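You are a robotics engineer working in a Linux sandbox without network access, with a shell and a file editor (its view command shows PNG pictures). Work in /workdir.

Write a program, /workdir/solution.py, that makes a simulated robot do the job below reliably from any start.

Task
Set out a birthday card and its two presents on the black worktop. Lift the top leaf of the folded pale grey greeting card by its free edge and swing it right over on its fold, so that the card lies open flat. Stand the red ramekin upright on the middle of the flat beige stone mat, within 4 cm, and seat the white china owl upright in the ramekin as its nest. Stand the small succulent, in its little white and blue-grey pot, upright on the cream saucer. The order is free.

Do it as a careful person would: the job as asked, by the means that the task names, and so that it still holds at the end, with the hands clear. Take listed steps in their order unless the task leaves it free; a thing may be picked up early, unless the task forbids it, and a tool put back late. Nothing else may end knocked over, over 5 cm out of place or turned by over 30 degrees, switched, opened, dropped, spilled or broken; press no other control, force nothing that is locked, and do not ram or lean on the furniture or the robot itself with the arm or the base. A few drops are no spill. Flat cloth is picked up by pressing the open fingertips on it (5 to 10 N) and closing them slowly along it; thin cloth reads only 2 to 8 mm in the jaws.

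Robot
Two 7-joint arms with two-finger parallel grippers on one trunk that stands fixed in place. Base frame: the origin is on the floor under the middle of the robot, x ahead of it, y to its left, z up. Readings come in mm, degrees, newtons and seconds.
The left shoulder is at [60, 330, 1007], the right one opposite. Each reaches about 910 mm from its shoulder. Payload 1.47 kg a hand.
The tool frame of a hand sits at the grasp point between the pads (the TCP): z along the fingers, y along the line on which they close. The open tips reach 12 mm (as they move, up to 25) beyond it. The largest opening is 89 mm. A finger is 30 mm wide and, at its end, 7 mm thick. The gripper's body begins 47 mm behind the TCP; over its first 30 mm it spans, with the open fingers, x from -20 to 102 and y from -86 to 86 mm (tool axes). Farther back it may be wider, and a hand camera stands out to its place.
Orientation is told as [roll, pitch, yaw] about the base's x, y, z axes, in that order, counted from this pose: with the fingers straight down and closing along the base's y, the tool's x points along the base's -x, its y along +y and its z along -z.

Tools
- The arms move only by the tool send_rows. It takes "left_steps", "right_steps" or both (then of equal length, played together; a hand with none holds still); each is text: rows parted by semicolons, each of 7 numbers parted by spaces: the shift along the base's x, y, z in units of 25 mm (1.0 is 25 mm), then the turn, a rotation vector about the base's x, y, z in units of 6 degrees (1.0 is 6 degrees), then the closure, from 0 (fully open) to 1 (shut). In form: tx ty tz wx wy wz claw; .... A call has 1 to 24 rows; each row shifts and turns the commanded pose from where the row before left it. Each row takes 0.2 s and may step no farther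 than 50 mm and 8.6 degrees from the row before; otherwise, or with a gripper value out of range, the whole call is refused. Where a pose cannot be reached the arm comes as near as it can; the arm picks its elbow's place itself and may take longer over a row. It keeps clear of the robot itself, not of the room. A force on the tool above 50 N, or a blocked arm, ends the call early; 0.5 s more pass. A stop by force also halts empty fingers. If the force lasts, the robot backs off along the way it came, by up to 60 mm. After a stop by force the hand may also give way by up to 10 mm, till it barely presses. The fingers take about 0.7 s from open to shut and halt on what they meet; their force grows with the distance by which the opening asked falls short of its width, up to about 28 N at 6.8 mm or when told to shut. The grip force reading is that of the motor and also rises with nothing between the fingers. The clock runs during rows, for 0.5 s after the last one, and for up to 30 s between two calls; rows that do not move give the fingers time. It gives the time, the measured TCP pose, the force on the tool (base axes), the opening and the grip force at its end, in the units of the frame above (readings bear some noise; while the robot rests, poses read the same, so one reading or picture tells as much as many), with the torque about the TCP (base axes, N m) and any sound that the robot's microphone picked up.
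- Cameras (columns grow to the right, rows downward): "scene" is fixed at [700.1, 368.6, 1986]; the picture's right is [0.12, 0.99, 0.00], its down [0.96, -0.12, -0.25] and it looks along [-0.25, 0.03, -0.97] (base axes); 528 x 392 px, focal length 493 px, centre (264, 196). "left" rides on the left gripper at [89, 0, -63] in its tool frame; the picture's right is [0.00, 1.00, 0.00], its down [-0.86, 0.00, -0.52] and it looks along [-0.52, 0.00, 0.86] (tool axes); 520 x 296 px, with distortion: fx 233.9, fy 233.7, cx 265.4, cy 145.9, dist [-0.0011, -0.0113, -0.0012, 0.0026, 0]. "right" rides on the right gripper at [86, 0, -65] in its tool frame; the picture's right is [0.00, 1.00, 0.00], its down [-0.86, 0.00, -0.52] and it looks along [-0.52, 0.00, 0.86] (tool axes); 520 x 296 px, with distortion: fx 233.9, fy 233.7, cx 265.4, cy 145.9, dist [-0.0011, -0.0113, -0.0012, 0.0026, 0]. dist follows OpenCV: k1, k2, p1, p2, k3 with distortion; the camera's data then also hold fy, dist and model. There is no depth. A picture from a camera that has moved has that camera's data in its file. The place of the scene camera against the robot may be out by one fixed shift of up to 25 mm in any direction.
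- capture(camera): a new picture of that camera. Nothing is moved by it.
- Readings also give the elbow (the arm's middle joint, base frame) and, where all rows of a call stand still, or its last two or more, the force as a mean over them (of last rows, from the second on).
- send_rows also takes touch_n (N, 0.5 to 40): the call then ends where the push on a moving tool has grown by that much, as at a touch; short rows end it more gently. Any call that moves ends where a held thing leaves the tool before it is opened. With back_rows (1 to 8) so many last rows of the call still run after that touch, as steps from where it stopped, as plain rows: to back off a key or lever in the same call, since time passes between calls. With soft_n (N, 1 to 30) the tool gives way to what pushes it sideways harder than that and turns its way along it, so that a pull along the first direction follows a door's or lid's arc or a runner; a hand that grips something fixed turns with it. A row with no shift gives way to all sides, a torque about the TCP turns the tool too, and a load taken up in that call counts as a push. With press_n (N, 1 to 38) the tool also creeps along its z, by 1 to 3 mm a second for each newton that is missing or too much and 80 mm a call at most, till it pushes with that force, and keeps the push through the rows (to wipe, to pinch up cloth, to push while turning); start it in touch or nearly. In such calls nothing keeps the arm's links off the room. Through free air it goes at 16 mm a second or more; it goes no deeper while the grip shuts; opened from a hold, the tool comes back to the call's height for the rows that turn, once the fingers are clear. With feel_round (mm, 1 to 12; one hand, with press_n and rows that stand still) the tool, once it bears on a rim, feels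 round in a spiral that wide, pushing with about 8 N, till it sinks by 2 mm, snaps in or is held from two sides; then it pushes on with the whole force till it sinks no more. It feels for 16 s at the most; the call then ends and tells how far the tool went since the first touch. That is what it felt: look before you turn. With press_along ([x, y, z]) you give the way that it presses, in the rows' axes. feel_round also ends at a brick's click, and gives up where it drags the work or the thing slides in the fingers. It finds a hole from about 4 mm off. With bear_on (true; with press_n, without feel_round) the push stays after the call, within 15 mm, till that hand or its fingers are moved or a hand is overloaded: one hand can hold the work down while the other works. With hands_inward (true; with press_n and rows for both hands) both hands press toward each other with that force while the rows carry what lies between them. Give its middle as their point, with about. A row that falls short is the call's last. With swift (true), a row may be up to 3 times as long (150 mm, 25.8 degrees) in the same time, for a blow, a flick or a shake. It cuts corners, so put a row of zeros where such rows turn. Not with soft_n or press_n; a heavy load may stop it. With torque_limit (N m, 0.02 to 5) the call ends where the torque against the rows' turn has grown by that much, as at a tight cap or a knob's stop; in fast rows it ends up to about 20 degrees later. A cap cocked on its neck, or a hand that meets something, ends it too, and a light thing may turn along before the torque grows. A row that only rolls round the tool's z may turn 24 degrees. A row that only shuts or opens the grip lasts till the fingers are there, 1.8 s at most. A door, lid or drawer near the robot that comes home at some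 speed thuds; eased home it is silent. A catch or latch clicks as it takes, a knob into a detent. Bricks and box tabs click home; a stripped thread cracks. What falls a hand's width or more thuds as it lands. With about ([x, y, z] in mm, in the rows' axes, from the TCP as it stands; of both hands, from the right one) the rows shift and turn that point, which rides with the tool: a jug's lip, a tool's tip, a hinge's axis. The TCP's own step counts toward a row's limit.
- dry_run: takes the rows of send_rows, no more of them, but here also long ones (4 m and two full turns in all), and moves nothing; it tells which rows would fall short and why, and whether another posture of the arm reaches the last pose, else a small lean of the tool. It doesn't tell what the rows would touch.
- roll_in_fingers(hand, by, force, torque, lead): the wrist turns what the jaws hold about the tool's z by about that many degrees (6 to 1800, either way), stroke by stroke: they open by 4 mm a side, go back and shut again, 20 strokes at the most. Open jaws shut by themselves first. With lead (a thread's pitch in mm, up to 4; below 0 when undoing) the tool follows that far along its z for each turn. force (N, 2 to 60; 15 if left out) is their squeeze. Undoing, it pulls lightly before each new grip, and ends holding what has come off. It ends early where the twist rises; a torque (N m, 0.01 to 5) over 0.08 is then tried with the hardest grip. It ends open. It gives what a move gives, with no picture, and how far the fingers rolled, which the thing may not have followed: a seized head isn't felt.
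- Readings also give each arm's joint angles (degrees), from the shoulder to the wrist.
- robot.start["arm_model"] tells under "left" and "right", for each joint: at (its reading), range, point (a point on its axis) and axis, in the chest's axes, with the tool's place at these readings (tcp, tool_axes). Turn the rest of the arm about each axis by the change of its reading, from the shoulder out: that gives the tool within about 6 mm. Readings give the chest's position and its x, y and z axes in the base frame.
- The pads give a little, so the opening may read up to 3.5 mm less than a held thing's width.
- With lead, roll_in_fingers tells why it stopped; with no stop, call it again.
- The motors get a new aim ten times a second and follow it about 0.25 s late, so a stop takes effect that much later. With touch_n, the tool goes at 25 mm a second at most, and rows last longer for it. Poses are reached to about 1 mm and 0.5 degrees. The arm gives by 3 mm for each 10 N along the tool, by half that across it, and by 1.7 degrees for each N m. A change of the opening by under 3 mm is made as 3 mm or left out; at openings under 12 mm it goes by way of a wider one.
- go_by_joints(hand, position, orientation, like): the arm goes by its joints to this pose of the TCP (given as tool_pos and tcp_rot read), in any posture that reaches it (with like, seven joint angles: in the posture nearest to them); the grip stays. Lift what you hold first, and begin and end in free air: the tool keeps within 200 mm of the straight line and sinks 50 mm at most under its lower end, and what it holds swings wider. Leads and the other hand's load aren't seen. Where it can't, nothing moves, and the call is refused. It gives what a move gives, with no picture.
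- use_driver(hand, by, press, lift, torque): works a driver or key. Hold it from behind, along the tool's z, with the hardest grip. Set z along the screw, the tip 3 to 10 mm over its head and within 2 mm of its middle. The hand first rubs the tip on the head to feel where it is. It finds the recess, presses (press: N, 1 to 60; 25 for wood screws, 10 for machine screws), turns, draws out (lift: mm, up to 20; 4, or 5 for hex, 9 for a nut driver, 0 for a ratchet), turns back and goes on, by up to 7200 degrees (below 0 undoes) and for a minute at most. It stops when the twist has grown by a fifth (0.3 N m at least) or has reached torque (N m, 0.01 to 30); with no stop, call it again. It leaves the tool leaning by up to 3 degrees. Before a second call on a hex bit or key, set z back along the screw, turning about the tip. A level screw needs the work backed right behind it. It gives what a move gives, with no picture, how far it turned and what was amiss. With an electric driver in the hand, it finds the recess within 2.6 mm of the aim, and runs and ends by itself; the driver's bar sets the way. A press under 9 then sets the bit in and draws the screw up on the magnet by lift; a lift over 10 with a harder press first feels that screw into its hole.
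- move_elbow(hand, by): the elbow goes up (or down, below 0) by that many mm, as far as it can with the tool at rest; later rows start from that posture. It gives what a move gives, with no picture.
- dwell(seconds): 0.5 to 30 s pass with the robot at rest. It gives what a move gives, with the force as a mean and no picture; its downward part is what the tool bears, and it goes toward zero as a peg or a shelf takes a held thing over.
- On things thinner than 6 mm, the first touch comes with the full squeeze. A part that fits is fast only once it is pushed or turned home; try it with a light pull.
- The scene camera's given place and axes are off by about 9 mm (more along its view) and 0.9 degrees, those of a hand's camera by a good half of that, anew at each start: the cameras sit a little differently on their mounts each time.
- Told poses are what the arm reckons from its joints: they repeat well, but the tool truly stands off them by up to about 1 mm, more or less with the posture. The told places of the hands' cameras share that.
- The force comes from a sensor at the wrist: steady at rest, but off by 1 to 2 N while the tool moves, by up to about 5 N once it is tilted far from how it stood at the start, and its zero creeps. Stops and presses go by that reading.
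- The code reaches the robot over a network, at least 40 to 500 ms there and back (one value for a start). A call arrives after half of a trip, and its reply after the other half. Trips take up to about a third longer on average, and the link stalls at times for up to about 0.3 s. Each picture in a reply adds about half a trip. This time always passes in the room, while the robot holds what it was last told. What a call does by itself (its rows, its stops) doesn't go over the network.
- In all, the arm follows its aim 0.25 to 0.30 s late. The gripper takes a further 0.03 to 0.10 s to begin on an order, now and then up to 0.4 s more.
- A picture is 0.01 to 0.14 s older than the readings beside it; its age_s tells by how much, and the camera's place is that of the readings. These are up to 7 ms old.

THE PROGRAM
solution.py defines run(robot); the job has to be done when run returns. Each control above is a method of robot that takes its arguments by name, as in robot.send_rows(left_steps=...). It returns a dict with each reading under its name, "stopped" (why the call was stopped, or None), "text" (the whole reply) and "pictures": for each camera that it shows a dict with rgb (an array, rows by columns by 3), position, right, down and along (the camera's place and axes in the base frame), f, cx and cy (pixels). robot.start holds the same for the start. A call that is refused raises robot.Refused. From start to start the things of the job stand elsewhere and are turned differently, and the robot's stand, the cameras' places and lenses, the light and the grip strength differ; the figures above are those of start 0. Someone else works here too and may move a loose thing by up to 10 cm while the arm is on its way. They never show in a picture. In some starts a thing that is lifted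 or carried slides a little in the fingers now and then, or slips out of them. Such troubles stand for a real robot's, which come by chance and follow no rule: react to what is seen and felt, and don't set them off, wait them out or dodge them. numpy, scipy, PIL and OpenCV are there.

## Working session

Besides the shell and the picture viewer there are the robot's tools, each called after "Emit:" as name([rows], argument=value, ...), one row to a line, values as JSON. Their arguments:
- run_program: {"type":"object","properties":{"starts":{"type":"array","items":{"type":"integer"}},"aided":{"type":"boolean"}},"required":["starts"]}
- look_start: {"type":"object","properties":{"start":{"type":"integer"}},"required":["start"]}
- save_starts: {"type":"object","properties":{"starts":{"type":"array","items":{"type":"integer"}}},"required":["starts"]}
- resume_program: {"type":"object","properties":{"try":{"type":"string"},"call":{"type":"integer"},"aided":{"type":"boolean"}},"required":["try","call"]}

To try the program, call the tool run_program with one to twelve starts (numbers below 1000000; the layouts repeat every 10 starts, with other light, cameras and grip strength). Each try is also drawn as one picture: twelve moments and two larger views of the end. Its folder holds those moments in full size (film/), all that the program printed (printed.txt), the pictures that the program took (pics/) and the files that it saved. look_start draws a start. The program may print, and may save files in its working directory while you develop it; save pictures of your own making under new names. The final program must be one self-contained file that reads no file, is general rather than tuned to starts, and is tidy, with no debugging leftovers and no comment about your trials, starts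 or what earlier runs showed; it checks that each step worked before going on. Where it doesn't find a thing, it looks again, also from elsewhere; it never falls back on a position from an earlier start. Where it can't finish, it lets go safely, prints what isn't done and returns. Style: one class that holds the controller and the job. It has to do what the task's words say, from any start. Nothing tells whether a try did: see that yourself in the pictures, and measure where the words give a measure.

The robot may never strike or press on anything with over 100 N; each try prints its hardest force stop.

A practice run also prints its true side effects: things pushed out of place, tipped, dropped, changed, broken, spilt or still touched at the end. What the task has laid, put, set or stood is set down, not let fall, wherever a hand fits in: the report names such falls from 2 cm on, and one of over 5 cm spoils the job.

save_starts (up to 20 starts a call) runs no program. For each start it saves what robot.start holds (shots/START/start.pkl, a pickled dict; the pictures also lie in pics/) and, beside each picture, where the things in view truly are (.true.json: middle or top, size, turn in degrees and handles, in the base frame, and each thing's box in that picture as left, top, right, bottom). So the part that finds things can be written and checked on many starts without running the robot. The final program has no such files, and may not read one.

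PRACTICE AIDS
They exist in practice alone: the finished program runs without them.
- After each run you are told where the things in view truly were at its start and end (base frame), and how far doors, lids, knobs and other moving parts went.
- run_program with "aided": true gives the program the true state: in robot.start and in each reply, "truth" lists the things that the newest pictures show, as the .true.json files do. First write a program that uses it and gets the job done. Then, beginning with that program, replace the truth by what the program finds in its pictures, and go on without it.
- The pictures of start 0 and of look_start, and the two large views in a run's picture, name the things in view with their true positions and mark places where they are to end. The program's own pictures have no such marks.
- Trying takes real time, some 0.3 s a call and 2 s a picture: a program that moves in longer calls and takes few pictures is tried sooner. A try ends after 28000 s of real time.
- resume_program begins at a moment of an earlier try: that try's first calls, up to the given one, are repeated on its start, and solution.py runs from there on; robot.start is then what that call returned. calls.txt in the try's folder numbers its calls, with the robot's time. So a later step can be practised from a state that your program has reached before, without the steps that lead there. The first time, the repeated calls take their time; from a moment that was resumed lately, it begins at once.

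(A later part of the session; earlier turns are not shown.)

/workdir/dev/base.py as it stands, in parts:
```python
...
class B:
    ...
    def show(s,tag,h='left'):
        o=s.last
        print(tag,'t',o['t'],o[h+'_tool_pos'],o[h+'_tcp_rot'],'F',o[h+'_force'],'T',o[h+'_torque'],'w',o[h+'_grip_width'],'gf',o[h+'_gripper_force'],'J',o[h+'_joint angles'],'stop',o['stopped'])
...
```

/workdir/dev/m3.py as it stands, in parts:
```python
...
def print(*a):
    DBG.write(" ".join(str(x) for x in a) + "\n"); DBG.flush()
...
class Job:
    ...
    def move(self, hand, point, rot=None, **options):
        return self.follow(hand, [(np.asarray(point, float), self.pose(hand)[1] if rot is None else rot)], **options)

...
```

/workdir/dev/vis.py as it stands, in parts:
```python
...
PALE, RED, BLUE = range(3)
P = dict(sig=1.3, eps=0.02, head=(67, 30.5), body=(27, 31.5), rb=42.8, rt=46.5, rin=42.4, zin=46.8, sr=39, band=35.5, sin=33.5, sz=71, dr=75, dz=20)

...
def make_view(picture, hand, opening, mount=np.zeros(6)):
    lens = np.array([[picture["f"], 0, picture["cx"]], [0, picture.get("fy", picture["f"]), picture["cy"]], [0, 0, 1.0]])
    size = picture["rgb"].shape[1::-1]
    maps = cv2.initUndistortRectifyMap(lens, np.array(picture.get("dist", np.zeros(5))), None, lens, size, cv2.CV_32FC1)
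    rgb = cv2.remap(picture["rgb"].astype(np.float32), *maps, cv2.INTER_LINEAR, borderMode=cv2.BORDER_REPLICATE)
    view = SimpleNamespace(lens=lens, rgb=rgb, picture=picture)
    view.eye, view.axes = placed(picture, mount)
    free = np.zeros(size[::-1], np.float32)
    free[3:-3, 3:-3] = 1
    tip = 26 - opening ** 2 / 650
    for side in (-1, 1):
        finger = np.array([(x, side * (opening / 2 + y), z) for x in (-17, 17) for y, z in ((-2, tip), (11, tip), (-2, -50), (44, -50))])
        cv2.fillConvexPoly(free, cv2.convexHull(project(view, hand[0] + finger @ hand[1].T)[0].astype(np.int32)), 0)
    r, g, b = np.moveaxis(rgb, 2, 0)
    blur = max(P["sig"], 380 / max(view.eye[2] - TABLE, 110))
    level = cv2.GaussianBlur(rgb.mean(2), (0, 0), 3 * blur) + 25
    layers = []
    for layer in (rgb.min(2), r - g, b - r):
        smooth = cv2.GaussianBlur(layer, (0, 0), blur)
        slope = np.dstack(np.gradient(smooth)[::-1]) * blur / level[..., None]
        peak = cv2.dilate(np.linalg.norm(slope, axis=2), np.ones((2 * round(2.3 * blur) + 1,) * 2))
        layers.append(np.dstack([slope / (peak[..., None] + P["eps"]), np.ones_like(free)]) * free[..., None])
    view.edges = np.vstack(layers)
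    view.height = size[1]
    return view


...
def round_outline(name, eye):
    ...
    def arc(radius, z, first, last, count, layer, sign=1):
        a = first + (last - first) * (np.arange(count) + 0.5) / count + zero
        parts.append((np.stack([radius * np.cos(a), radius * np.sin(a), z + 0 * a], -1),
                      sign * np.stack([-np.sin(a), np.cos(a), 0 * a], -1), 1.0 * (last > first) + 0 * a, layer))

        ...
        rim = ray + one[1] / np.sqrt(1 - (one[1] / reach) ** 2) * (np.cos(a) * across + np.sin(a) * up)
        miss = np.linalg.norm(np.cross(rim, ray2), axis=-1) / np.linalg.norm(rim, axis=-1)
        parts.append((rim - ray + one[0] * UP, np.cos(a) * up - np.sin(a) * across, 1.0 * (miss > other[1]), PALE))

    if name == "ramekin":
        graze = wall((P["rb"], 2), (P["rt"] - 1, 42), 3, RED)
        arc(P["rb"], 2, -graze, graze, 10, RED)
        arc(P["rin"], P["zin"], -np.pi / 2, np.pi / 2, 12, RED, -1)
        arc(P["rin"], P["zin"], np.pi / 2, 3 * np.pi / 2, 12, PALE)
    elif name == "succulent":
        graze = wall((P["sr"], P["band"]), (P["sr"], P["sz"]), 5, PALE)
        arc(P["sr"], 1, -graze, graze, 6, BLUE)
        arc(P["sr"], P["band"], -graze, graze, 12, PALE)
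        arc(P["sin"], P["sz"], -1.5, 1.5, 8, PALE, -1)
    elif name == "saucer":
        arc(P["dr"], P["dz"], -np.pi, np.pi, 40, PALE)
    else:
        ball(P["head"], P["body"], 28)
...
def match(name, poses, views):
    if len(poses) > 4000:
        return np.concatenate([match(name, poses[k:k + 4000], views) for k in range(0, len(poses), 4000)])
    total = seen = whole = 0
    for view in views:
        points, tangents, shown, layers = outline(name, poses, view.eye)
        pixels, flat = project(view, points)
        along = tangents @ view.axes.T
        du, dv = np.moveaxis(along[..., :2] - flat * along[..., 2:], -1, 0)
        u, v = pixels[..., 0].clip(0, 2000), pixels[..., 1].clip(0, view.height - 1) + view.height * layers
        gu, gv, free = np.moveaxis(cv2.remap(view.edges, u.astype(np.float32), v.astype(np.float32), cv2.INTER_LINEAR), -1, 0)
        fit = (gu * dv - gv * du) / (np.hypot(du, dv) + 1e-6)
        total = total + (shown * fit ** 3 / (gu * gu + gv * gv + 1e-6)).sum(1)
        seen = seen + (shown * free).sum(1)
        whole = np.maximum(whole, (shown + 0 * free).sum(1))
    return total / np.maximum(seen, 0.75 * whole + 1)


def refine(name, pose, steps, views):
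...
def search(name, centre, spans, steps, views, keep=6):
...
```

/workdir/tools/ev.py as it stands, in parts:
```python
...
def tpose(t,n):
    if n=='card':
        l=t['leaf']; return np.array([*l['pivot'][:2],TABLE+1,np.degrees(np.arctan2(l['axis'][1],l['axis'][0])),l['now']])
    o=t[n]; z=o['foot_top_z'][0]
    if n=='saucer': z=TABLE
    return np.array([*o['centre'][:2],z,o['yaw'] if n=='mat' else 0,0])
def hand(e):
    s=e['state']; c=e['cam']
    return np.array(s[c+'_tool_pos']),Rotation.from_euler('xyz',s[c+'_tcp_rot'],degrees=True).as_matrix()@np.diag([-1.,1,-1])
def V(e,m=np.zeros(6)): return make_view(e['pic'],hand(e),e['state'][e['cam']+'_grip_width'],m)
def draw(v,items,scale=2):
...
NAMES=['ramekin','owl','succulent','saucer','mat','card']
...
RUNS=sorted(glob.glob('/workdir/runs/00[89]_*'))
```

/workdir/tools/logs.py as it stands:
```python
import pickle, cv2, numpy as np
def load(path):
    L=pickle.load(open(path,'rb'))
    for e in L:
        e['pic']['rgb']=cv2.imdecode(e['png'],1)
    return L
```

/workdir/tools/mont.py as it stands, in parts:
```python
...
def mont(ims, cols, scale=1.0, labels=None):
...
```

```bash
cd /workdir && cat > /tmp/t.py <<'E'
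import sys; sys.path.insert(0,'/workdir/tools')
from ev import *
from collections import defaultdict
EST=pickle.load(open('dev/est.pkl','rb'))
R=defaultdict(list)
BASE=dict(ramekin='mat',owl='ramekin',succulent='saucer')
def test(key,n,e,v,spans,steps,tol=8):
    p=tpose(e['truth'],n); F=search(n,p+np.array(steps)*.37,spans,steps,[v],5)
    err=lambda q:np.linalg.norm((q-p)[:3])+abs(q-p)[4]
    ok=[(s,err(q)) for q,s in F if err(q)<tol]; bad=[s for q,s in F if err(q)>=2*tol]
    R[key].append((*max(ok,default=(0,99)),max(bad,default=0)))
for d in RUNS[3:]:
    L=[e for e in load(d+'/log.pkl') if e['cam']=='left']
    for i,e in enumerate(L):
        t=e['tag'].split()
        if t[0] not in('hover','target','between','carry','placed','card','set'): continue
        v=V(e,EST[d]); n=t[1]
        wide=lambda n:((110,110,0,24*(n=='mat'),0),(8,8,0,6,0) if n=='mat' else (4,4,0,0,0))
        if t[0] in('hover','target'): test(e['tag'],n,e,v,*wide(n))
        if t[0]=='between': test(e['tag'],n,e,v,(40,40,0,0,0),(2,2,0,0,0))
        if t[0]=='carry':
            test(e['tag'],n,e,v,(0,0,40,0,0),(1,1,2,0,0),6)
            if L[i+1]['tag'].startswith('set'): test('over '+BASE[n],BASE[n],e,v,*wide(BASE[n]))
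        if t[0]=='placed':
            test(e['tag'],n,e,v,*wide(n)); test('under '+BASE[n],BASE[n],e,v,*wide(BASE[n]))
        if t[0]=='card':
            a=e['truth']['leaf']['now']; test(f"{e['tag']} {'shut' if a<45 else 'up' if a<100 else 'open'}",'card',e,v,(8,8,0,0,60),(4,4,0,2,3))
for k,r in sorted(R.items()):
    r=np.array(r); print(f"{k:20s} n={len(r):2d} true min {r[:,0].min():.2f} med {np.median(r[:,0]):.2f} | err max {r[:,1].max():.1f} med {np.median(r[:,1]):.1f} | false max {r[:,2].max():.2f} | margin min {(r[:,0]-r[:,2]).min():.2f}", np.sort(r[:,0])[:4].round(2).tolist())
E
time python3 /tmp/t.py
```

```text
between owl          n=10 true min 0.47 med 0.55 | err max 1.9 med 1.5 | false max 0.30 | margin min 0.26 [0.47, 0.47, 0.52, 0.54]
between ramekin      n=10 true min 0.51 med 0.70 | err max 1.8 med 0.9 | false max 0.18 | margin min 0.37 [0.51, 0.6, 0.61, 0.65]
between succulent    n=11 true min 0.44 med 0.61 | err max 1.5 med 1.0 | false max 0.30 | margin min 0.14 [0.44, 0.49, 0.54, 0.55]
card a open          n=10 true min 0.87 med 0.88 | err max 3.8 med 2.5 | false max 0.70 | margin min 0.18 [0.87, 0.87, 0.88, 0.88]
card a shut          n=10 true min 0.76 med 0.82 | err max 2.8 med 1.4 | false max 0.67 | margin min 0.15 [0.76, 0.8, 0.81, 0.81]
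card a up            n=10 true min 0.75 med 0.80 | err max 2.3 med 1.3 | false max 0.77 | margin min 0.03 [0.75, 0.79, 0.8, 0.8]
card b shut          n=10 true min 0.77 med 0.82 | err max 3.4 med 1.7 | false max 0.57 | margin min 0.23 [0.77, 0.81, 0.82, 0.82]
card b up            n=10 true min 0.72 med 0.79 | err max 3.2 med 1.4 | false max 0.78 | margin min -0.01 [0.72, 0.77, 0.79, 0.79]
card between shut    n=10 true min 0.00 med 0.53 | err max 99.0 med 4.7 | false max 0.82 | margin min -0.82 [0.0, 0.0, 0.0, 0.51]
card held up         n=10 true min 0.00 med 0.43 | err max 99.0 med 4.4 | false max 0.67 | margin min -0.62 [0.0, 0.0, 0.37, 0.42]
card near shut       n=10 true min 0.56 med 0.62 | err max 4.0 med 3.3 | false max 0.84 | margin min -0.18 [0.56, 0.6, 0.6, 0.61]
card over open       n=10 true min 0.79 med 0.84 | err max 4.1 med 3.0 | false max 0.54 | margin min 0.29 [0.79, 0.79, 0.81, 0.83]
card raised up       n=10 true min 0.55 med 0.69 | err max 5.3 med 3.5 | false max 0.75 | margin min -0.15 [0.55, 0.64, 0.64, 0.65]
carry owl            n=51 true min 0.00 med 0.38 | err max 99.0 med 4.2 | false max 0.49 | margin min -0.28 [0.0, 0.0, 0.0, 0.0]
carry ramekin        n=56 true min 0.38 med 0.63 | err max 5.5 med 1.5 | false max 0.53 | margin min 0.03 [0.38, 0.42, 0.43, 0.44]
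carry succulent      n=45 true min 0.44 med 0.53 | err max 5.8 med 2.6 | false max 0.53 | margin min -0.00 [0.44, 0.45, 0.45, 0.46]
hover owl            n=10 true min 0.47 med 0.63 | err max 1.8 med 0.9 | false max 0.41 | margin min 0.23 [0.47, 0.59, 0.59, 0.6]
hover ramekin        n=13 true min 0.62 med 0.83 | err max 1.6 med 0.8 | false max 0.23 | margin min 0.53 [0.62, 0.72, 0.75, 0.82]
hover succulent      n=11 true min 0.40 med 0.69 | err max 1.1 med 0.9 | false max 0.29 | margin min 0.17 [0.4, 0.61, 0.62, 0.64]
over mat             n=10 true min 0.00 med 0.00 | err max 99.0 med 99.0 | false max 0.40 | margin min -0.40 [0.0, 0.0, 0.0, 0.0]
over ramekin         n=10 true min 0.00 med 0.56 | err max 99.0 med 1.0 | false max 0.18 | margin min -0.18 [0.0, 0.22, 0.47, 0.52]
over saucer          n=10 true min 0.50 med 0.55 | err max 1.0 med 0.5 | false max 0.42 | margin min 0.13 [0.5, 0.52, 0.53, 0.55]
placed owl           n=10 true min 0.25 med 0.48 | err max 7.7 med 1.3 | false max 0.29 | margin min 0.02 [0.25, 0.28, 0.41, 0.45]
placed ramekin       n=10 true min 0.27 med 0.71 | err max 1.8 med 0.9 | false max 0.21 | margin min 0.06 [0.27, 0.3, 0.52, 0.61]
placed succulent     n=10 true min 0.46 med 0.54 | err max 1.8 med 1.1 | false max 0.38 | margin min 0.08 [0.46, 0.46, 0.51, 0.51]
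target mat           n=13 true min 0.70 med 0.78 | err max 3.4 med 1.6 | false max 0.48 | margin min 0.31 [0.7, 0.71, 0.76, 0.77]
target saucer        n=11 true min 0.64 med 0.87 | err max 1.5 med 1.1 | false max 0.20 | margin min 0.43 [0.64, 0.85, 0.86, 0.86]
under mat            n=10 true min 0.62 med 0.68 | err max 3.2 med 1.6 | false max 0.44 | margin min 0.23 [0.62, 0.63, 0.66, 0.67]
under ramekin        n=10 true min 0.00 med 0.54 | err max 99.0 med 1.0 | false max 0.23 | margin min -0.23 [0.0, 0.21, 0.45, 0.47]
under saucer         n=10 true min 0.56 med 0.61 | err max 1.1 med 0.8 | false max 0.22 | margin min 0.39 [0.56, 0.59, 0.6, 0.6]
real	1m50.012s
user	1m49.880s
sys	0m1.792s
```

```bash
cd /workdir && cat > /tmp/t.py <<'E'
import sys; sys.path.insert(0,'/workdir/tools')
from ev import *
EST=pickle.load(open('dev/est.pkl','rb'))
ims=[];lab=[]
for d in RUNS[3:]:
    if d[-2:] not in ('35','41','44','52','33'): continue
    L=[e for e in load(d+'/log.pkl') if e['cam']=='left']
    idx={e['tag']:i for i,e in enumerate(L)}
    for i,n in ((idx['set ramekin']-1,'mat'),(idx['placed ramekin'],'ramekin'),(idx['set owl']-2,'ramekin'),(idx['set owl']-1,'ramekin')):
        e=L[i]; v=V(e,EST[d]); p=tpose(e['truth'],n); q,s=refine(n,p,(3,3,0,0,0),[v])
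        ims.append(draw(v,[(n,p,(0,255,0))])); lab.append(f"{d[-2:]} {e['tag']} {s:.2f}")
cv2.imwrite('view/a.png',mont(ims,4,0.42,lab))
E
python3 /tmp/t.py
```

```text
(no output)
```

View /workdir/view/a.png

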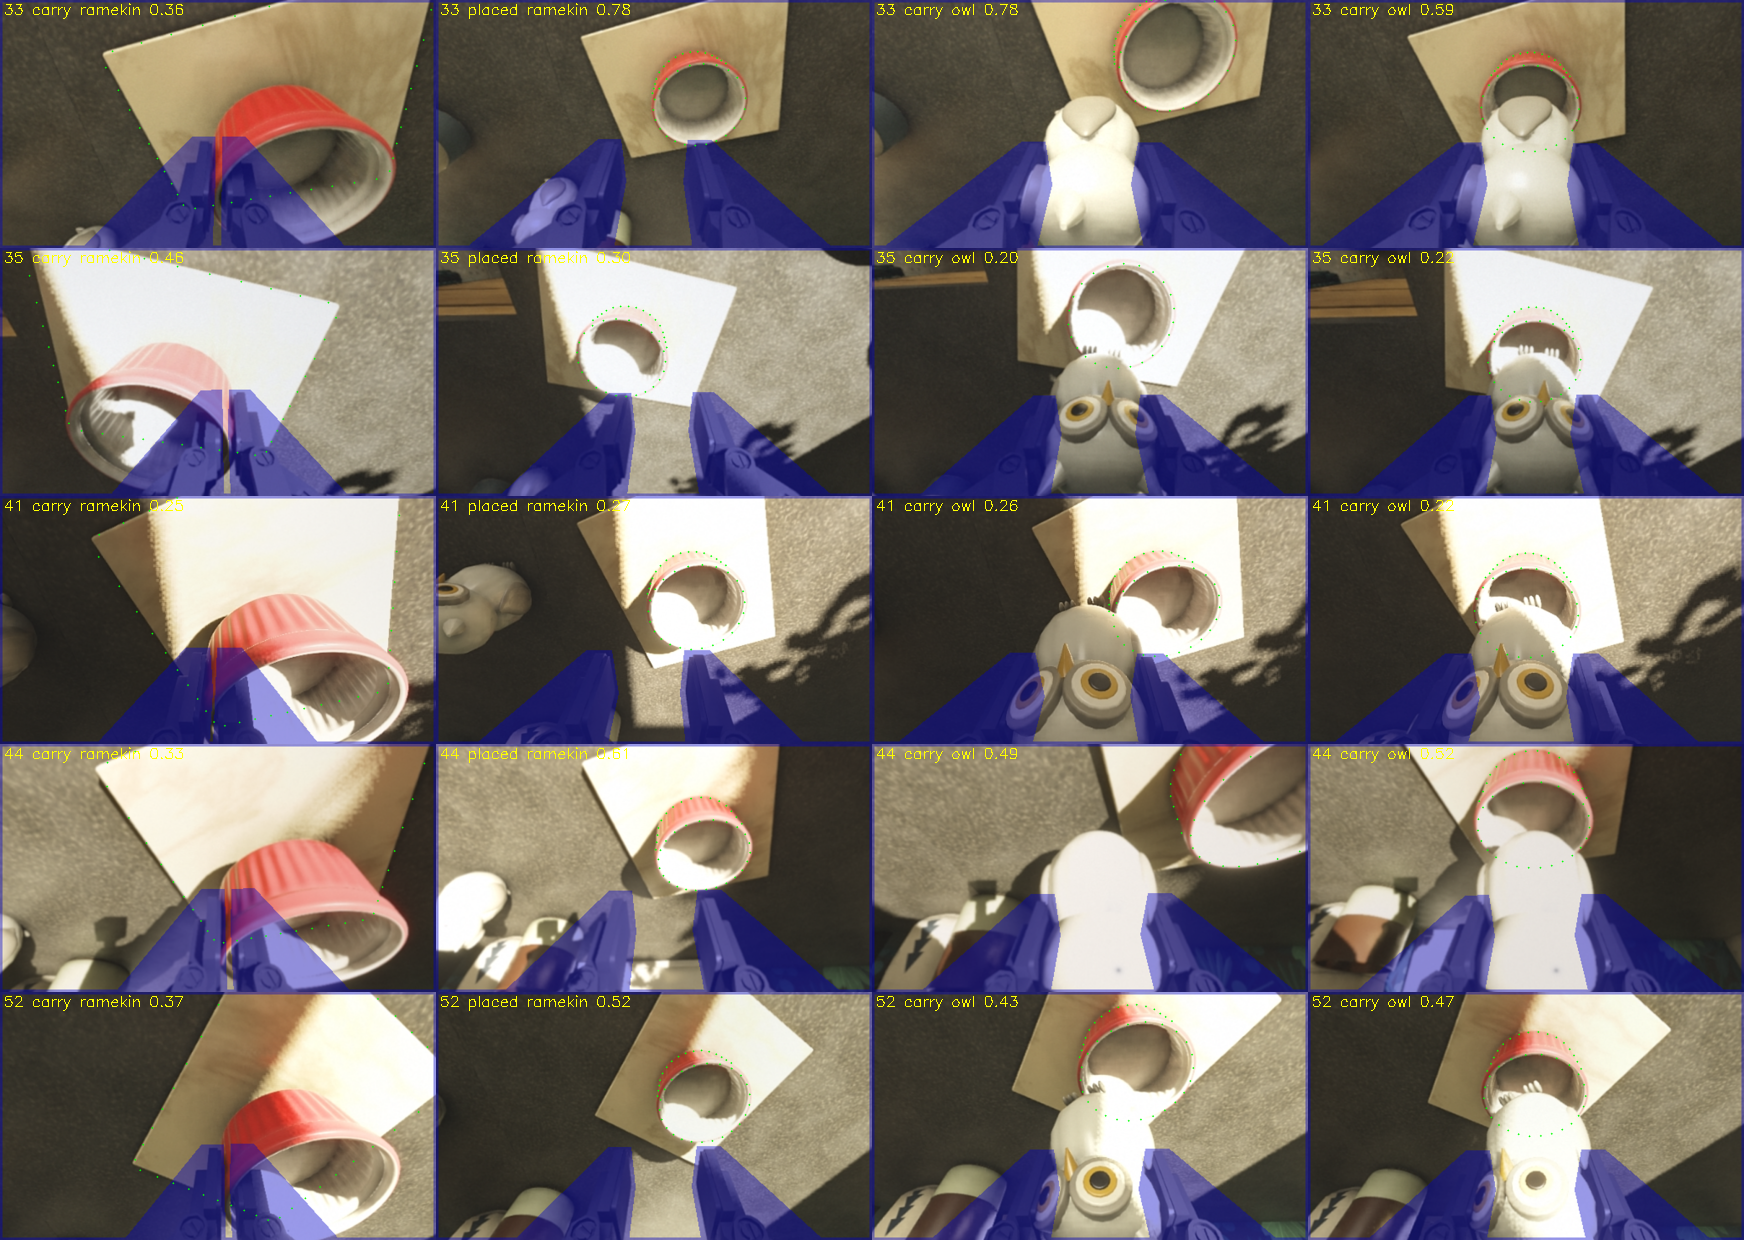

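```bash
cd /workdir && python3 - <<'E'
s=open('dev/vis.py').read()
s=s.replace('''3 * blur) + 25
''','''3 * blur).clip(0, P["cap"]) + 25
''')
s=s.replace("for layer in (rgb.min(2), r - g, b - r):","for layer in (rgb.min(2), P['kr'] * (r - g), P['kb'] * (b - r)):")
s=s.replace("P = dict(","P = dict(cap=255, kr=1, kb=1, inner=0, ri=39, zi=47, ")
s=s.replace('''        arc(P["rin"], P["zin"], np.pi / 2, 3 * np.pi / 2, 12, PALE)
''','''        arc(P["rin"], P["zin"], np.pi / 2, 3 * np.pi / 2, P.get("far", 12), PALE)
        if P["inner"]: arc(P["ri"], P["zi"], -np.pi / 2, np.pi / 2, P["inner"], PALE, -1)
''')
open('dev/vis.py','w').write(s)
E
cat > tools/cases.py <<'E'
from ev import *
from collections import defaultdict
EST=pickle.load(open('/workdir/dev/est.pkl','rb'))
BASE=dict(ramekin='mat',owl='ramekin',succulent='saucer')
CASES=[]
for d in RUNS:
    L=[e for e in load(d+'/log.pkl') if e['cam']=='left']
    for i,e in enumerate(L):
        t=e['tag'].split()
        if t[0] in('hover','target','between','placed'): CASES.append((e['tag'],t[1],e,d))
        if t[0]=='placed': CASES.append(('under '+BASE[t[1]],BASE[t[1]],e,d))
        if t[0]=='carry' and i+1<len(L) and L[i+1]['tag'].split()[0] in('set','placed'): CASES.append(('over '+BASE[t[1]],BASE[t[1]],e,d))
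def run(names,brief=True):
    R=defaultdict(list)
    for key,n,e,d in CASES:
        if n not in names or 'between' in key and brief or e['truth'][n].get('tilt',0)>20: continue
        v=V(e,EST[d]); p=tpose(e['truth'],n)
        spans,steps=((110,110,0,24,0),(8,8,0,6,0)) if n=='mat' else ((80,80,0,0,0),(4,4,0,0,0))
        F=search(n,p+np.array(steps)*.37,spans,steps,[v],3)
        ok=refine(n,p,steps,[v]); er=np.linalg.norm((ok[0]-p)[:3])
        R[key].append((ok[1],er,max([s for q,s in F if np.linalg.norm((q-p)[:3])>14],default=0)))
    print('   '+' | '.join(f"{k} {r[:,0].min():.2f} m{np.median(r[:,0]):.2f} f{r[:,2].max():.2f} g{(r[:,0]-r[:,2]).min():.2f} e{r[:,1].max():.0f}" for k,r in ((k,np.array(r)) for k,r in sorted(R.items()))),flush=True)
E
cat > /tmp/t.py <<'E'
import sys; sys.path.insert(0,'/workdir/tools')
from cases import *
P=vis.P; P0=dict(P)
for var in [{},dict(cap=80),dict(cap=80,kr=2),dict(cap=80,kr=4),dict(cap=80,kr=2,inner=10),dict(cap=80,kr=2,inner=10,ri=38),dict(cap=80,kr=2,inner=10,ri=40),dict(cap=80,kr=2,inner=10,far=6),dict(cap=40,kr=2,inner=10,far=6)]:
    P.update(P0); P['far']=12; P.update(var); print(var); run(['ramekin'])
for var in [{},dict(cap=80),dict(cap=80,kb=2),dict(cap=40,kb=3)]:
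    P.update(P0); P.update(var); print(var); run(['owl','succulent'])
E
time python3 /tmp/t.py
```

```text
{}
   hover ramekin 0.61 m0.82 f0.26 g0.35 e2 | over ramekin 0.22 m0.58 f0.18 g0.05 e2 | placed ramekin 0.27 m0.75 f0.23 g0.06 e2 | under ramekin 0.17 m0.60 f0.23 g-0.06 e2
{'cap': 80}
   hover ramekin 0.62 m0.84 f0.27 g0.39 e2 | over ramekin 0.26 m0.60 f0.19 g0.08 e2 | placed ramekin 0.32 m0.78 f0.23 g0.09 e2 | under ramekin 0.22 m0.66 f0.26 g-0.04 e2
{'cap': 80, 'kr': 2}
   hover ramekin 0.64 m0.86 f0.28 g0.42 e2 | over ramekin 0.29 m0.62 f0.22 g0.11 e1 | placed ramekin 0.34 m0.81 f0.26 g0.09 e2 | under ramekin 0.26 m0.68 f0.27 g-0.00 e2
{'cap': 80, 'kr': 4}
   hover ramekin 0.65 m0.87 f0.30 g0.43 e2 | over ramekin 0.30 m0.63 f0.25 g0.12 e1 | placed ramekin 0.36 m0.82 f0.28 g0.09 e2 | under ramekin 0.29 m0.69 f0.27 g0.02 e2
{'cap': 80, 'kr': 2, 'inner': 10}
   hover ramekin 0.59 m0.75 f0.25 g0.50 e2 | over ramekin 0.31 m0.56 f0.20 g0.12 e2 | placed ramekin 0.34 m0.71 f0.19 g0.15 e3 | under ramekin 0.31 m0.61 f0.18 g0.16 e3
{'cap': 80, 'kr': 2, 'inner': 10, 'ri': 38}
   hover ramekin 0.56 m0.71 f0.26 g0.42 e2 | over ramekin 0.26 m0.53 f0.20 g0.08 e2 | placed ramekin 0.29 m0.67 f0.19 g0.10 e3 | under ramekin 0.28 m0.54 f0.18 g0.13 e3
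{'cap': 80, 'kr': 2, 'inner': 10, 'ri': 40}
   hover ramekin 0.59 m0.76 f0.24 g0.48 e2 | over ramekin 0.33 m0.59 f0.21 g0.12 e2 | placed ramekin 0.36 m0.73 f0.19 g0.16 e2 | under ramekin 0.32 m0.67 f0.17 g0.16 e2
{'cap': 80, 'kr': 2, 'inner': 10, 'far': 6}
   hover ramekin 0.66 m0.73 f0.27 g0.49 e2 | over ramekin 0.36 m0.62 f0.20 g0.17 e2 | placed ramekin 0.37 m0.70 f0.19 g0.18 e3 | under ramekin 0.35 m0.65 f0.21 g0.35 e3
{'cap': 40, 'kr': 2, 'inner': 10, 'far': 6}
   hover ramekin 0.67 m0.75 f0.30 g0.48 e2 | over ramekin 0.37 m0.63 f0.21 g0.17 e2 | placed ramekin 0.38 m0.72 f0.20 g0.18 e3 | under ramekin 0.36 m0.67 f0.24 g0.22 e3
{}
   hover owl 0.47 m0.63 f0.32 g0.23 e2 | hover succulent 0.40 m0.71 f0.29 g0.17 e1 | placed owl 0.25 m0.49 f0.28 g0.06 e7 | placed succulent 0.46 m0.56 f0.38 g0.08 e2
{'cap': 80}
   hover owl 0.50 m0.63 f0.33 g0.25 e2 | hover succulent 0.49 m0.71 f0.31 g0.24 e1 | placed owl 0.23 m0.50 f0.31 g-0.01 e8 | placed succulent 0.48 m0.58 f0.40 g0.08 e2
{'cap': 80, 'kb': 2}
   hover owl 0.50 m0.63 f0.33 g0.25 e2 | hover succulent 0.50 m0.72 f0.31 g0.25 e1 | placed owl 0.23 m0.50 f0.31 g-0.01 e8 | placed succulent 0.48 m0.59 f0.40 g0.08 e2
{'cap': 40, 'kb': 3}
   hover owl 0.51 m0.64 f0.34 g0.26 e2 | hover succulent 0.53 m0.75 f0.32 g0.27 e1 | placed owl 0.24 m0.51 f0.33 g-0.02 e8 | placed succulent 0.49 m0.62 f0.41 g0.08 e2
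real	2m17.680s
user	2m15.496s
sys	0m1.949s
```

```bash
cd /workdir && python3 - <<'E'
s=open('dev/vis.py').read()
s=s.replace('''    level = cv2.GaussianBlur(rgb.mean(2), (0, 0), 3 * blur).clip(0, P["cap"]) + 25
''','''    level = np.full(free.shape, 85, np.float32)
''')
s=s.replace("cap=255, kr=1, kb=1, inner=0, ri=39,","kr=3, kb=2, inner=10, far=8, ri=40, hid=0.5,")
s=s.replace('''        seen = seen + (shown * free).sum(1)
        whole = np.maximum(whole, (shown + 0 * free).sum(1))''','''        count = np.maximum(shown, P["hid"] * (name == "card"))
        seen = seen + (count * free).sum(1)
        whole = np.maximum(whole, (count + 0 * free).sum(1))''')
open('dev/vis.py','w').write(s)
E
cat > /tmp/t.py <<'E'
import sys; sys.path.insert(0,'/workdir/tools')
from ev import *
from collections import defaultdict
EST=pickle.load(open('dev/est.pkl','rb'))
R=defaultdict(list); C=[]; FIN=[]
for d in RUNS:
    L=[e for e in load(d+'/log.pkl') if e['cam']=='left']
    for i,e in enumerate(L):
        t=e['tag'].split()
        if t[0]=='between':
            n=t[1]; p,rot=hand(e); g=dict(ramekin=40,owl=67,succulent=52)[n]
            hold=rot.T@(tpose(e['truth'],n)[:3]-p)
        if t[0]=='carry':
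            n=t[1]; p,rot=hand(e); v=V(e,EST[d]); f=p+rot@hold; tr=tpose(e['truth'],n)
            zs=np.arange(-40,20,1.); sc=match(n,np.array([[f[0],f[1],f[2]+z,0,0] for z in zs]),[v])
            cz=dict(ramekin=23,owl=48,succulent=46.5)[n]
            R[n].append((zs[sc.argmax()],e['truth'][n]['centre'][2]-cz-f[2],sc.max(),int(d[-2:])))
        if e['tag']=='card a':
            vs=[V(e,EST[d])]+([V(L[i+1],EST[d])] if L[i+1]['tag']=='card b' else [])
            C.append((vs,tpose(e['truth'],'card')))
    F=[e for e in L if e['tag']=='final']
    if F:
        vs=[V(e,EST[d]) for e in F]; print(d[-2:],'final',[f"{n[:3]} {refine(n,tpose(F[-1]['truth'],n),(3,3,0,0,0),vs)[1]:.2f}" for n in NAMES])
for n,r in R.items():
    r=np.array(r); e=r[:,0]-r[:,1]; print(n,len(r),'err pct',np.percentile(e,[0,5,50,95,100]),'score',np.percentile(r[:,2],[0,5,50]).round(2).tolist()); print(r[abs(e)>6].round(2).tolist())
for hid in (0,0.5,1):
    vis.P['hid']=hid; out=[]
    for vs,p in C[::2]:
        F=search('card',[p[0]+1,p[1]-2,p[2],0,100],(8,8,0,0,84),(4,4,0,2,4),vs,6)
        ok=[(s,abs(q-p)[4]) for q,s in F if abs(q-p)[4]<6]; bad=[s for q,s in F if abs(q-p)[4]>=10]
        out.append((*max(ok,default=(0,99)),max(bad,default=0)))
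    o=np.array(out); print(hid,'true',o[:,0].min().round(2),'err',o[:,1].max().round(1),'margin',np.sort(o[:,0]-o[:,2])[:5].round(2).tolist())
E
time python3 /tmp/t.py
```

```text
20 final ['ram 0.48', 'owl 0.52', 'suc 0.70', 'sau 0.76', 'mat 0.70', 'car 0.81']
32 final ['ram 0.44', 'owl 0.42', 'suc 0.64', 'sau 0.69', 'mat 0.65', 'car 0.80']
33 final ['ram 0.52', 'owl 0.48', 'suc 0.58', 'sau 0.69', 'mat 0.76', 'car 0.81']
35 final ['ram 0.27', 'owl 0.18', 'suc 0.64', 'sau 0.65', 'mat 0.66', 'car 0.74']
36 final ['ram 0.56', 'owl 0.42', 'suc 0.49', 'sau 0.72', 'mat 0.85', 'car 0.82']
37 final ['ram 0.40', 'owl 0.40', 'suc 0.59', 'sau 0.70', 'mat 0.80', 'car 0.80']
38 final ['ram 0.46', 'owl 0.48', 'suc 0.69', 'sau 0.66', 'mat 0.68', 'car 0.82']
39 final ['ram 0.56', 'owl 0.34', 'suc 0.54', 'sau 0.65', 'mat 0.80', 'car 0.80']
41 final ['ram 0.27', 'owl 0.25', 'suc 0.58', 'sau 0.66', 'mat 0.65', 'car 0.80']
44 final ['ram 0.42', 'owl 0.57', 'suc 0.54', 'sau 0.65', 'mat 0.59', 'car 0.78']
50 final ['ram 0.45', 'owl 0.55', 'suc 0.62', 'sau 0.77', 'mat 0.74', 'car 0.82']
52 final ['ram 0.29', 'owl 0.40', 'suc 0.62', 'sau 0.70', 'mat 0.68', 'car 0.82']
ramekin 62 err pct [-11.4  -3.   -1.3   3.5   5.1] score [0.26, 0.28, 0.47]
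[[-13.0, -1.57, 0.41, 33.0]]
owl 57 err pct [-32.1 -10.8  -1.1   1.7   2.4] score [0.13, 0.19, 0.38]
[[-11.0, -2.8, 0.36, 33.0], [-9.0, -2.2, 0.31, 33.0], [-21.0, 0.0, 0.28, 35.0], [-32.0, 0.1, 0.24, 37.0], [-27.0, -0.5, 0.27, 52.0]]
succulent 51 err pct [-3.4 -2.4  0.3  3.6  4. ] score [0.17, 0.38, 0.51]
[]
0 true 0.78 err 0.6 margin [-0.03, -0.03, -0.02, 0.01, 0.04]
0.5 true 0.69 err 0.9 margin [0.17, 0.17, 0.18, 0.18, 0.22]
1 true 0.57 err 0.9 margin [0.17, 0.2, 0.21, 0.21, 0.22]
real	0m53.067s
user	0m50.196s
sys	0m2.161s
```

Create /workdir/dev/main.py:
```python
"""Sets out a birthday card and its two presents on the worktop.

Things are found by matching their outlines in the pictures of the left hand's camera.
The left hand carries the presents, low over the worktop, and sets them down by touch.
It also raises the card's top leaf and holds the lower one while the right hand swings it over.

Lengths are in mm and angles in degrees. A hand's pose is (point, rotation matrix); a thing's
place is (x, y, z, heading, fold angle), taken under its middle or, for the card, on its fold.
"""
import itertools
from types import SimpleNamespace

import cv2
import numpy as np
from scipy.optimize import least_squares
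from scipy.sparse import coo_matrix
from scipy.sparse.csgraph import dijkstra
from scipy.spatial.transform import Rotation

TABLE = 910.0
SHOULDER = {"left": np.array([60.0, 330.0, 1007.0]), "right": np.array([60.0, -330.0, 1007.0])}
CAMERA = np.array([89.0, 0.0, -63.0])
UP = np.array([0.0, 0.0, 1.0])
DOWN = np.diag([-1.0, 1.0, -1.0])
WIDE = 89.0
LEAF, SPINE = 147.0, 105.0
PALE, RED, BLUE = range(3)
TRIES = 7

# sure: outline score that proves the thing; seat: height of the floor that it offers, out to `room`;
# grip, aside: where the fingers take it; widths: what they then read; off: how far off its base it may end.
THINGS = {
    "ramekin": SimpleNamespace(sure=0.36, radius=45, top=46, seat=8, room=25, base="mat", off=22,
                               grip=40, aside=39.5, opening=42, widths=(3, 16)),
    "owl": SimpleNamespace(sure=0.43, radius=31, top=96, base="ramekin", off=13,
                           grip=67, aside=0, opening=WIDE, widths=(46, 68)),
    "succulent": SimpleNamespace(sure=0.46, radius=39, top=93, base="saucer", off=13,
                                 grip=52, aside=0, opening=WIDE, widths=(70, 83)),
    "saucer": SimpleNamespace(sure=0.42, radius=75, top=20, seat=6, room=45),
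    "mat": SimpleNamespace(sure=0.56, radius=128, top=8, seat=8, room=105),
    "card": SimpleNamespace(sure=0.50),
}


def turn(axes, degrees):
    return Rotation.from_euler(axes, degrees, degrees=True).as_matrix()


def attitude(yaw, lean=0.0):
    """Fingers down, leaning away from the robot."""
    return turn("z", yaw) @ turn("y", -lean) @ DOWN


def bearing(point):
    """Direction of a point from the left shoulder."""
    x, y = point[:2] - SHOULDER["left"][:2]
    return np.degrees(np.arctan2(y, x))


def apart(a, b):
    return np.linalg.norm(a[..., :2] - b[..., :2], axis=-1)


def slack(hand, point, rot):
    """How much reach the arm has to spare at a pose."""
    wrist = point - 247 * rot[:, 2] - SHOULDER[hand]
    return 649 - np.hypot(wrist @ rot[:, 2], np.linalg.norm(wrist @ rot[:, :2]) - 76)


class Job:
    """The controller and the job. A step that goes wrong raises RuntimeError and is tried again."""

    def __init__(self, robot):
        self.robot = robot
        self.now = robot.start
        self.opening = {"left": WIDE, "right": WIDE}
        self.mount = None
        self.at = {}
        self.load = None
        self.seated = set()
        self.bumps = 0

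    # Moving

    def pose(self, hand):
        return np.array(self.now[hand + "_tool_pos"]), turn("xyz", self.now[hand + "_tcp_rot"]) @ DOWN

    def width(self, hand):
        return self.now[hand + "_grip_width"]

    def follow(self, hand, poses, step=40, miss=8, **options):
        """Leads a hand through poses; tells whether a touch that was asked for ended the move."""
        point, rot = self.pose(hand)
        rows = []
        for goal, aim in poses:
            shift, spin = goal - point, Rotation.from_matrix(aim @ rot.T).as_rotvec(degrees=True)
            count = int(np.ceil(max(np.linalg.norm(shift) / step, np.linalg.norm(spin) / 8, 1e-3)))
            row = [*shift / count / 25, *spin / count / 6, 1 - self.opening[hand] / WIDE]
            rows += [" ".join(f"{value:.4f}" for value in row)] * count
            point, rot = goal, aim
        for first in range(0, len(rows), 24):
            self.now = self.robot.send_rows(**{hand + "_steps": ";".join(rows[first:first + 24])}, **options)
            if self.now["stopped"]:
                if "as much as was asked" in self.now["stopped"]:
                    return True
                raise RuntimeError(self.now["stopped"])
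        if np.linalg.norm(self.pose(hand)[0] - point) > miss:
            raise RuntimeError(f"the {hand} hand fell short")
        return False

    def shift(self, hand, by, **options):
        point, rot = self.pose(hand)
        return self.follow(hand, [(point + by, rot)], **options)

    def grip(self, hand, opening):
        self.opening[hand] = opening
        self.shift(hand, 0)
        return self.width(hand)

    def rise(self, hand):
        """Draws a hand back along its fingers and up, clear of all that stands on the worktop."""
        point, rot = self.pose(hand)
        height = TABLE + 160 - point[2]
        if height > 15:
            back = point - rot[:, 2] * min(height / max(-rot[2, 2], 0.1), 40 + 80 * (rot[2, 2] < -0.85))
            self.follow(hand, [(back, rot), (np.array([*back[:2], TABLE + 160]), rot)], step=20, miss=40)

    def rest(self, hand, heading=0):
        """Takes a hand to a high place near its shoulder, with the elbow back in the arm's plane."""
        self.rise(hand)
        side = 1 if hand == "left" else -1
        point = SHOULDER[hand] + turn("z", heading) @ np.array([380, 0, 190.0])
        self.now = self.robot.go_by_joints(hand=hand, position=point.tolist(), orientation=[0, 0, heading - 30],
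                                           like=[-side * heading, -15, 0, 96, 0, 99, side * 150])

    def travel(self, point, rot):
        """Takes the empty left hand to a pose above the things."""
        self.rise("left")
        if abs(self.now["left_joint angles"][2]) > 35:
            self.rest("left", bearing(point))
        self.follow("left", [(point, rot)], miss=25)

    # Outlines: edge points, their directions (the stronger side on the left), which show, and their colour layer

    @staticmethod
    def round_outline(name, away, height):
        """Outline of a round thing at the origin, for eyes at (away, 0, height)."""
        zero = np.zeros_like(away)
        parts = []

        def arc(radius, z, middle, half, count, layer, sign=1):
            a = middle + half * np.linspace(-1, 1, 2 * count + 1)[1::2] + zero
            points = np.stack([radius * np.cos(a), radius * np.sin(a), z + 0 * a], -1)
            parts.append((points, sign * np.cross(UP, points), (half > 0) + 0 * a, layer))

        def wall(low, high, count, layer):
            (r0, z0), (r1, z1) = low, high
            graze = np.arccos(((r0 + (r1 - r0) / (z1 - z0) * (height - z0)) / away).clip(-1, 1))
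            t = np.linspace(0, 1, 2 * count + 1)[1::2] + zero
            for side in (-1, 1):
                out = np.stack([np.cos(graze) + 0 * t, side * np.sin(graze) + 0 * t, 0 * t], -1)
                along = (r1 - r0) * out + (z1 - z0) * UP
                parts.append((r0 * out + z0 * UP + t[..., None] * along, side * along, (graze > 0.5) + 0 * t, layer))
            return graze

        def ball(z, radius, other_z, other_radius):
            ray, other = (np.stack([-away, zero, level - height], -1) for level in (z, other_z))
            distance = np.linalg.norm(ray, axis=-1, keepdims=True).clip(radius + 5)
            across = np.array([0, 1.0, 0])
            up = np.cross(across, ray / distance)
            a = np.linspace(0, 2 * np.pi, 28, endpoint=False)[:, None]
            rim = radius / np.sqrt(1 - (radius / distance) ** 2) * (np.cos(a) * across + np.sin(a) * up)
            passes = np.linalg.norm(np.cross(ray + rim, other), axis=-1) / np.linalg.norm(ray + rim, axis=-1)
            parts.append((rim + z * UP, np.cos(a) * up - np.sin(a) * across, passes > other_radius, PALE))

        if name == "ramekin":
            arc(42.8, 2, 0, wall((42.8, 2), (45.5, 42), 3, RED), 10, RED)
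            arc(42.4, 47, 0, np.pi / 2, 12, RED, -1)
            arc(40, 47, 0, np.pi / 2, 10, PALE, -1)
            arc(42.4, 47, np.pi, np.pi / 2, 8, PALE)
        elif name == "succulent":
            graze = wall((39, 35.5), (39, 71), 5, PALE)
            arc(39, 1, 0, graze, 6, BLUE)
            arc(39, 35.5, 0, graze, 12, PALE)
            arc(33.5, 71, 0, 1.5, 8, PALE, -1)
        elif name == "saucer":
            arc(75, 20, 0, np.pi, 40, PALE)
        else:
            ball(67, 30.5, 27, 31.5)
            ball(27, 31.5, 67, 30.5)
        points, directions, shown, layers = zip(*parts)
        layers = np.repeat(layers, [part.shape[1] for part in shown])
        return np.hstack(points), np.hstack(directions), np.hstack(shown), layers

    @staticmethod
    def rectangle(x, near, far, z, count):
        corners = np.array([(x, near, z), (x, far, z), (-x, far, z), (-x, near, z)], float)
        sides = np.roll(corners, -1, 0) - corners
        t = np.linspace(0, 1, 2 * count + 1)[1::2, None]
        return (corners[:, None] + t * sides[:, None]).reshape(-1, 3), np.repeat(sides, count, 0)

    def card_outline(self, eyes, angles):
        """Outline of the card with its fold along x; an edge that lies against the other leaf doesn't show."""
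        edge, along = self.rectangle(SPINE / 2, 0, LEAF, 0, 8)
        leaves = [turn("x", 0 * angles[:, None]), turn("x", angles[:, None])]
        parts = []
        for own, other in (leaves, leaves[::-1]):
            points = edge[:24] @ own.transpose(0, 2, 1)
            source, target = eyes[:, None] @ other, points @ other
            hit = source + (target - source) * source[..., 2:] / (source - target + 1e-6)[..., 2:]
            facing = np.sign((eyes * own[..., 2]).sum(1))[:, None, None]
            clear = (np.abs(hit[..., :2] - [0, LEAF / 2]) > [SPINE / 2, LEAF / 2]).any(-1)
            parts.append((points, facing * along[:24] @ own.transpose(0, 2, 1), clear))
        parts.append((edge[24:] + 0 * facing, along[24:] + 0 * facing, np.repeat(facing[..., 0] > 0, 8, 1)))
        return *map(np.hstack, zip(*parts)), PALE

    def outline(self, name, places, eye):
        offsets = eye - places[:, :3]
        facing_eye = np.degrees(np.arctan2(offsets[:, 1], offsets[:, 0]))
        frames = turn("z", (places[:, 3] if name in ("mat", "card") else facing_eye)[:, None])
        eyes = (offsets[:, None] @ frames)[:, 0]
        if name == "mat":
            points, directions, shown, layers = *self.rectangle(100, -82.5, 82.5, 8, 10), 1.0, PALE
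        elif name == "card":
            points, directions, shown, layers = self.card_outline(eyes, places[:, 4])
        else:
            points, directions, shown, layers = self.round_outline(name, eyes[:, :1] + 1e-3, eyes[:, 2:])
        back = frames.transpose(0, 2, 1)
        return places[:, None, :3] + points @ back, directions @ back, shown, layers

    # Seeing

    @staticmethod
    def camera(picture, mount):
        """Place and axes of a camera that sits off its told pose by mount: a shift and a turn."""
        axes = np.array([picture[key] for key in ("right", "down", "along")], float)
        return picture["position"] + mount[:3] @ axes, Rotation.from_rotvec(mount[3:], degrees=True).as_matrix() @ axes

    @staticmethod
    def project(view, points):
        local = (points - view.eye) @ view.axes.T
        rays = local[..., :2] / local[..., 2:].clip(1)
        return rays * view.lens.diagonal()[:2] + view.lens[:2, 2], rays

    def hide(self, view, points):
        """Leaves the part of a view that these points span out of all further matching."""
        hull = cv2.convexHull(self.project(view, points)[0].clip(-2000, 2000).astype(np.int32))
        for layer in np.split(view.edges, 3):
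            cv2.fillConvexPoly(layer, hull, (0, 0, 0))

    def look(self):
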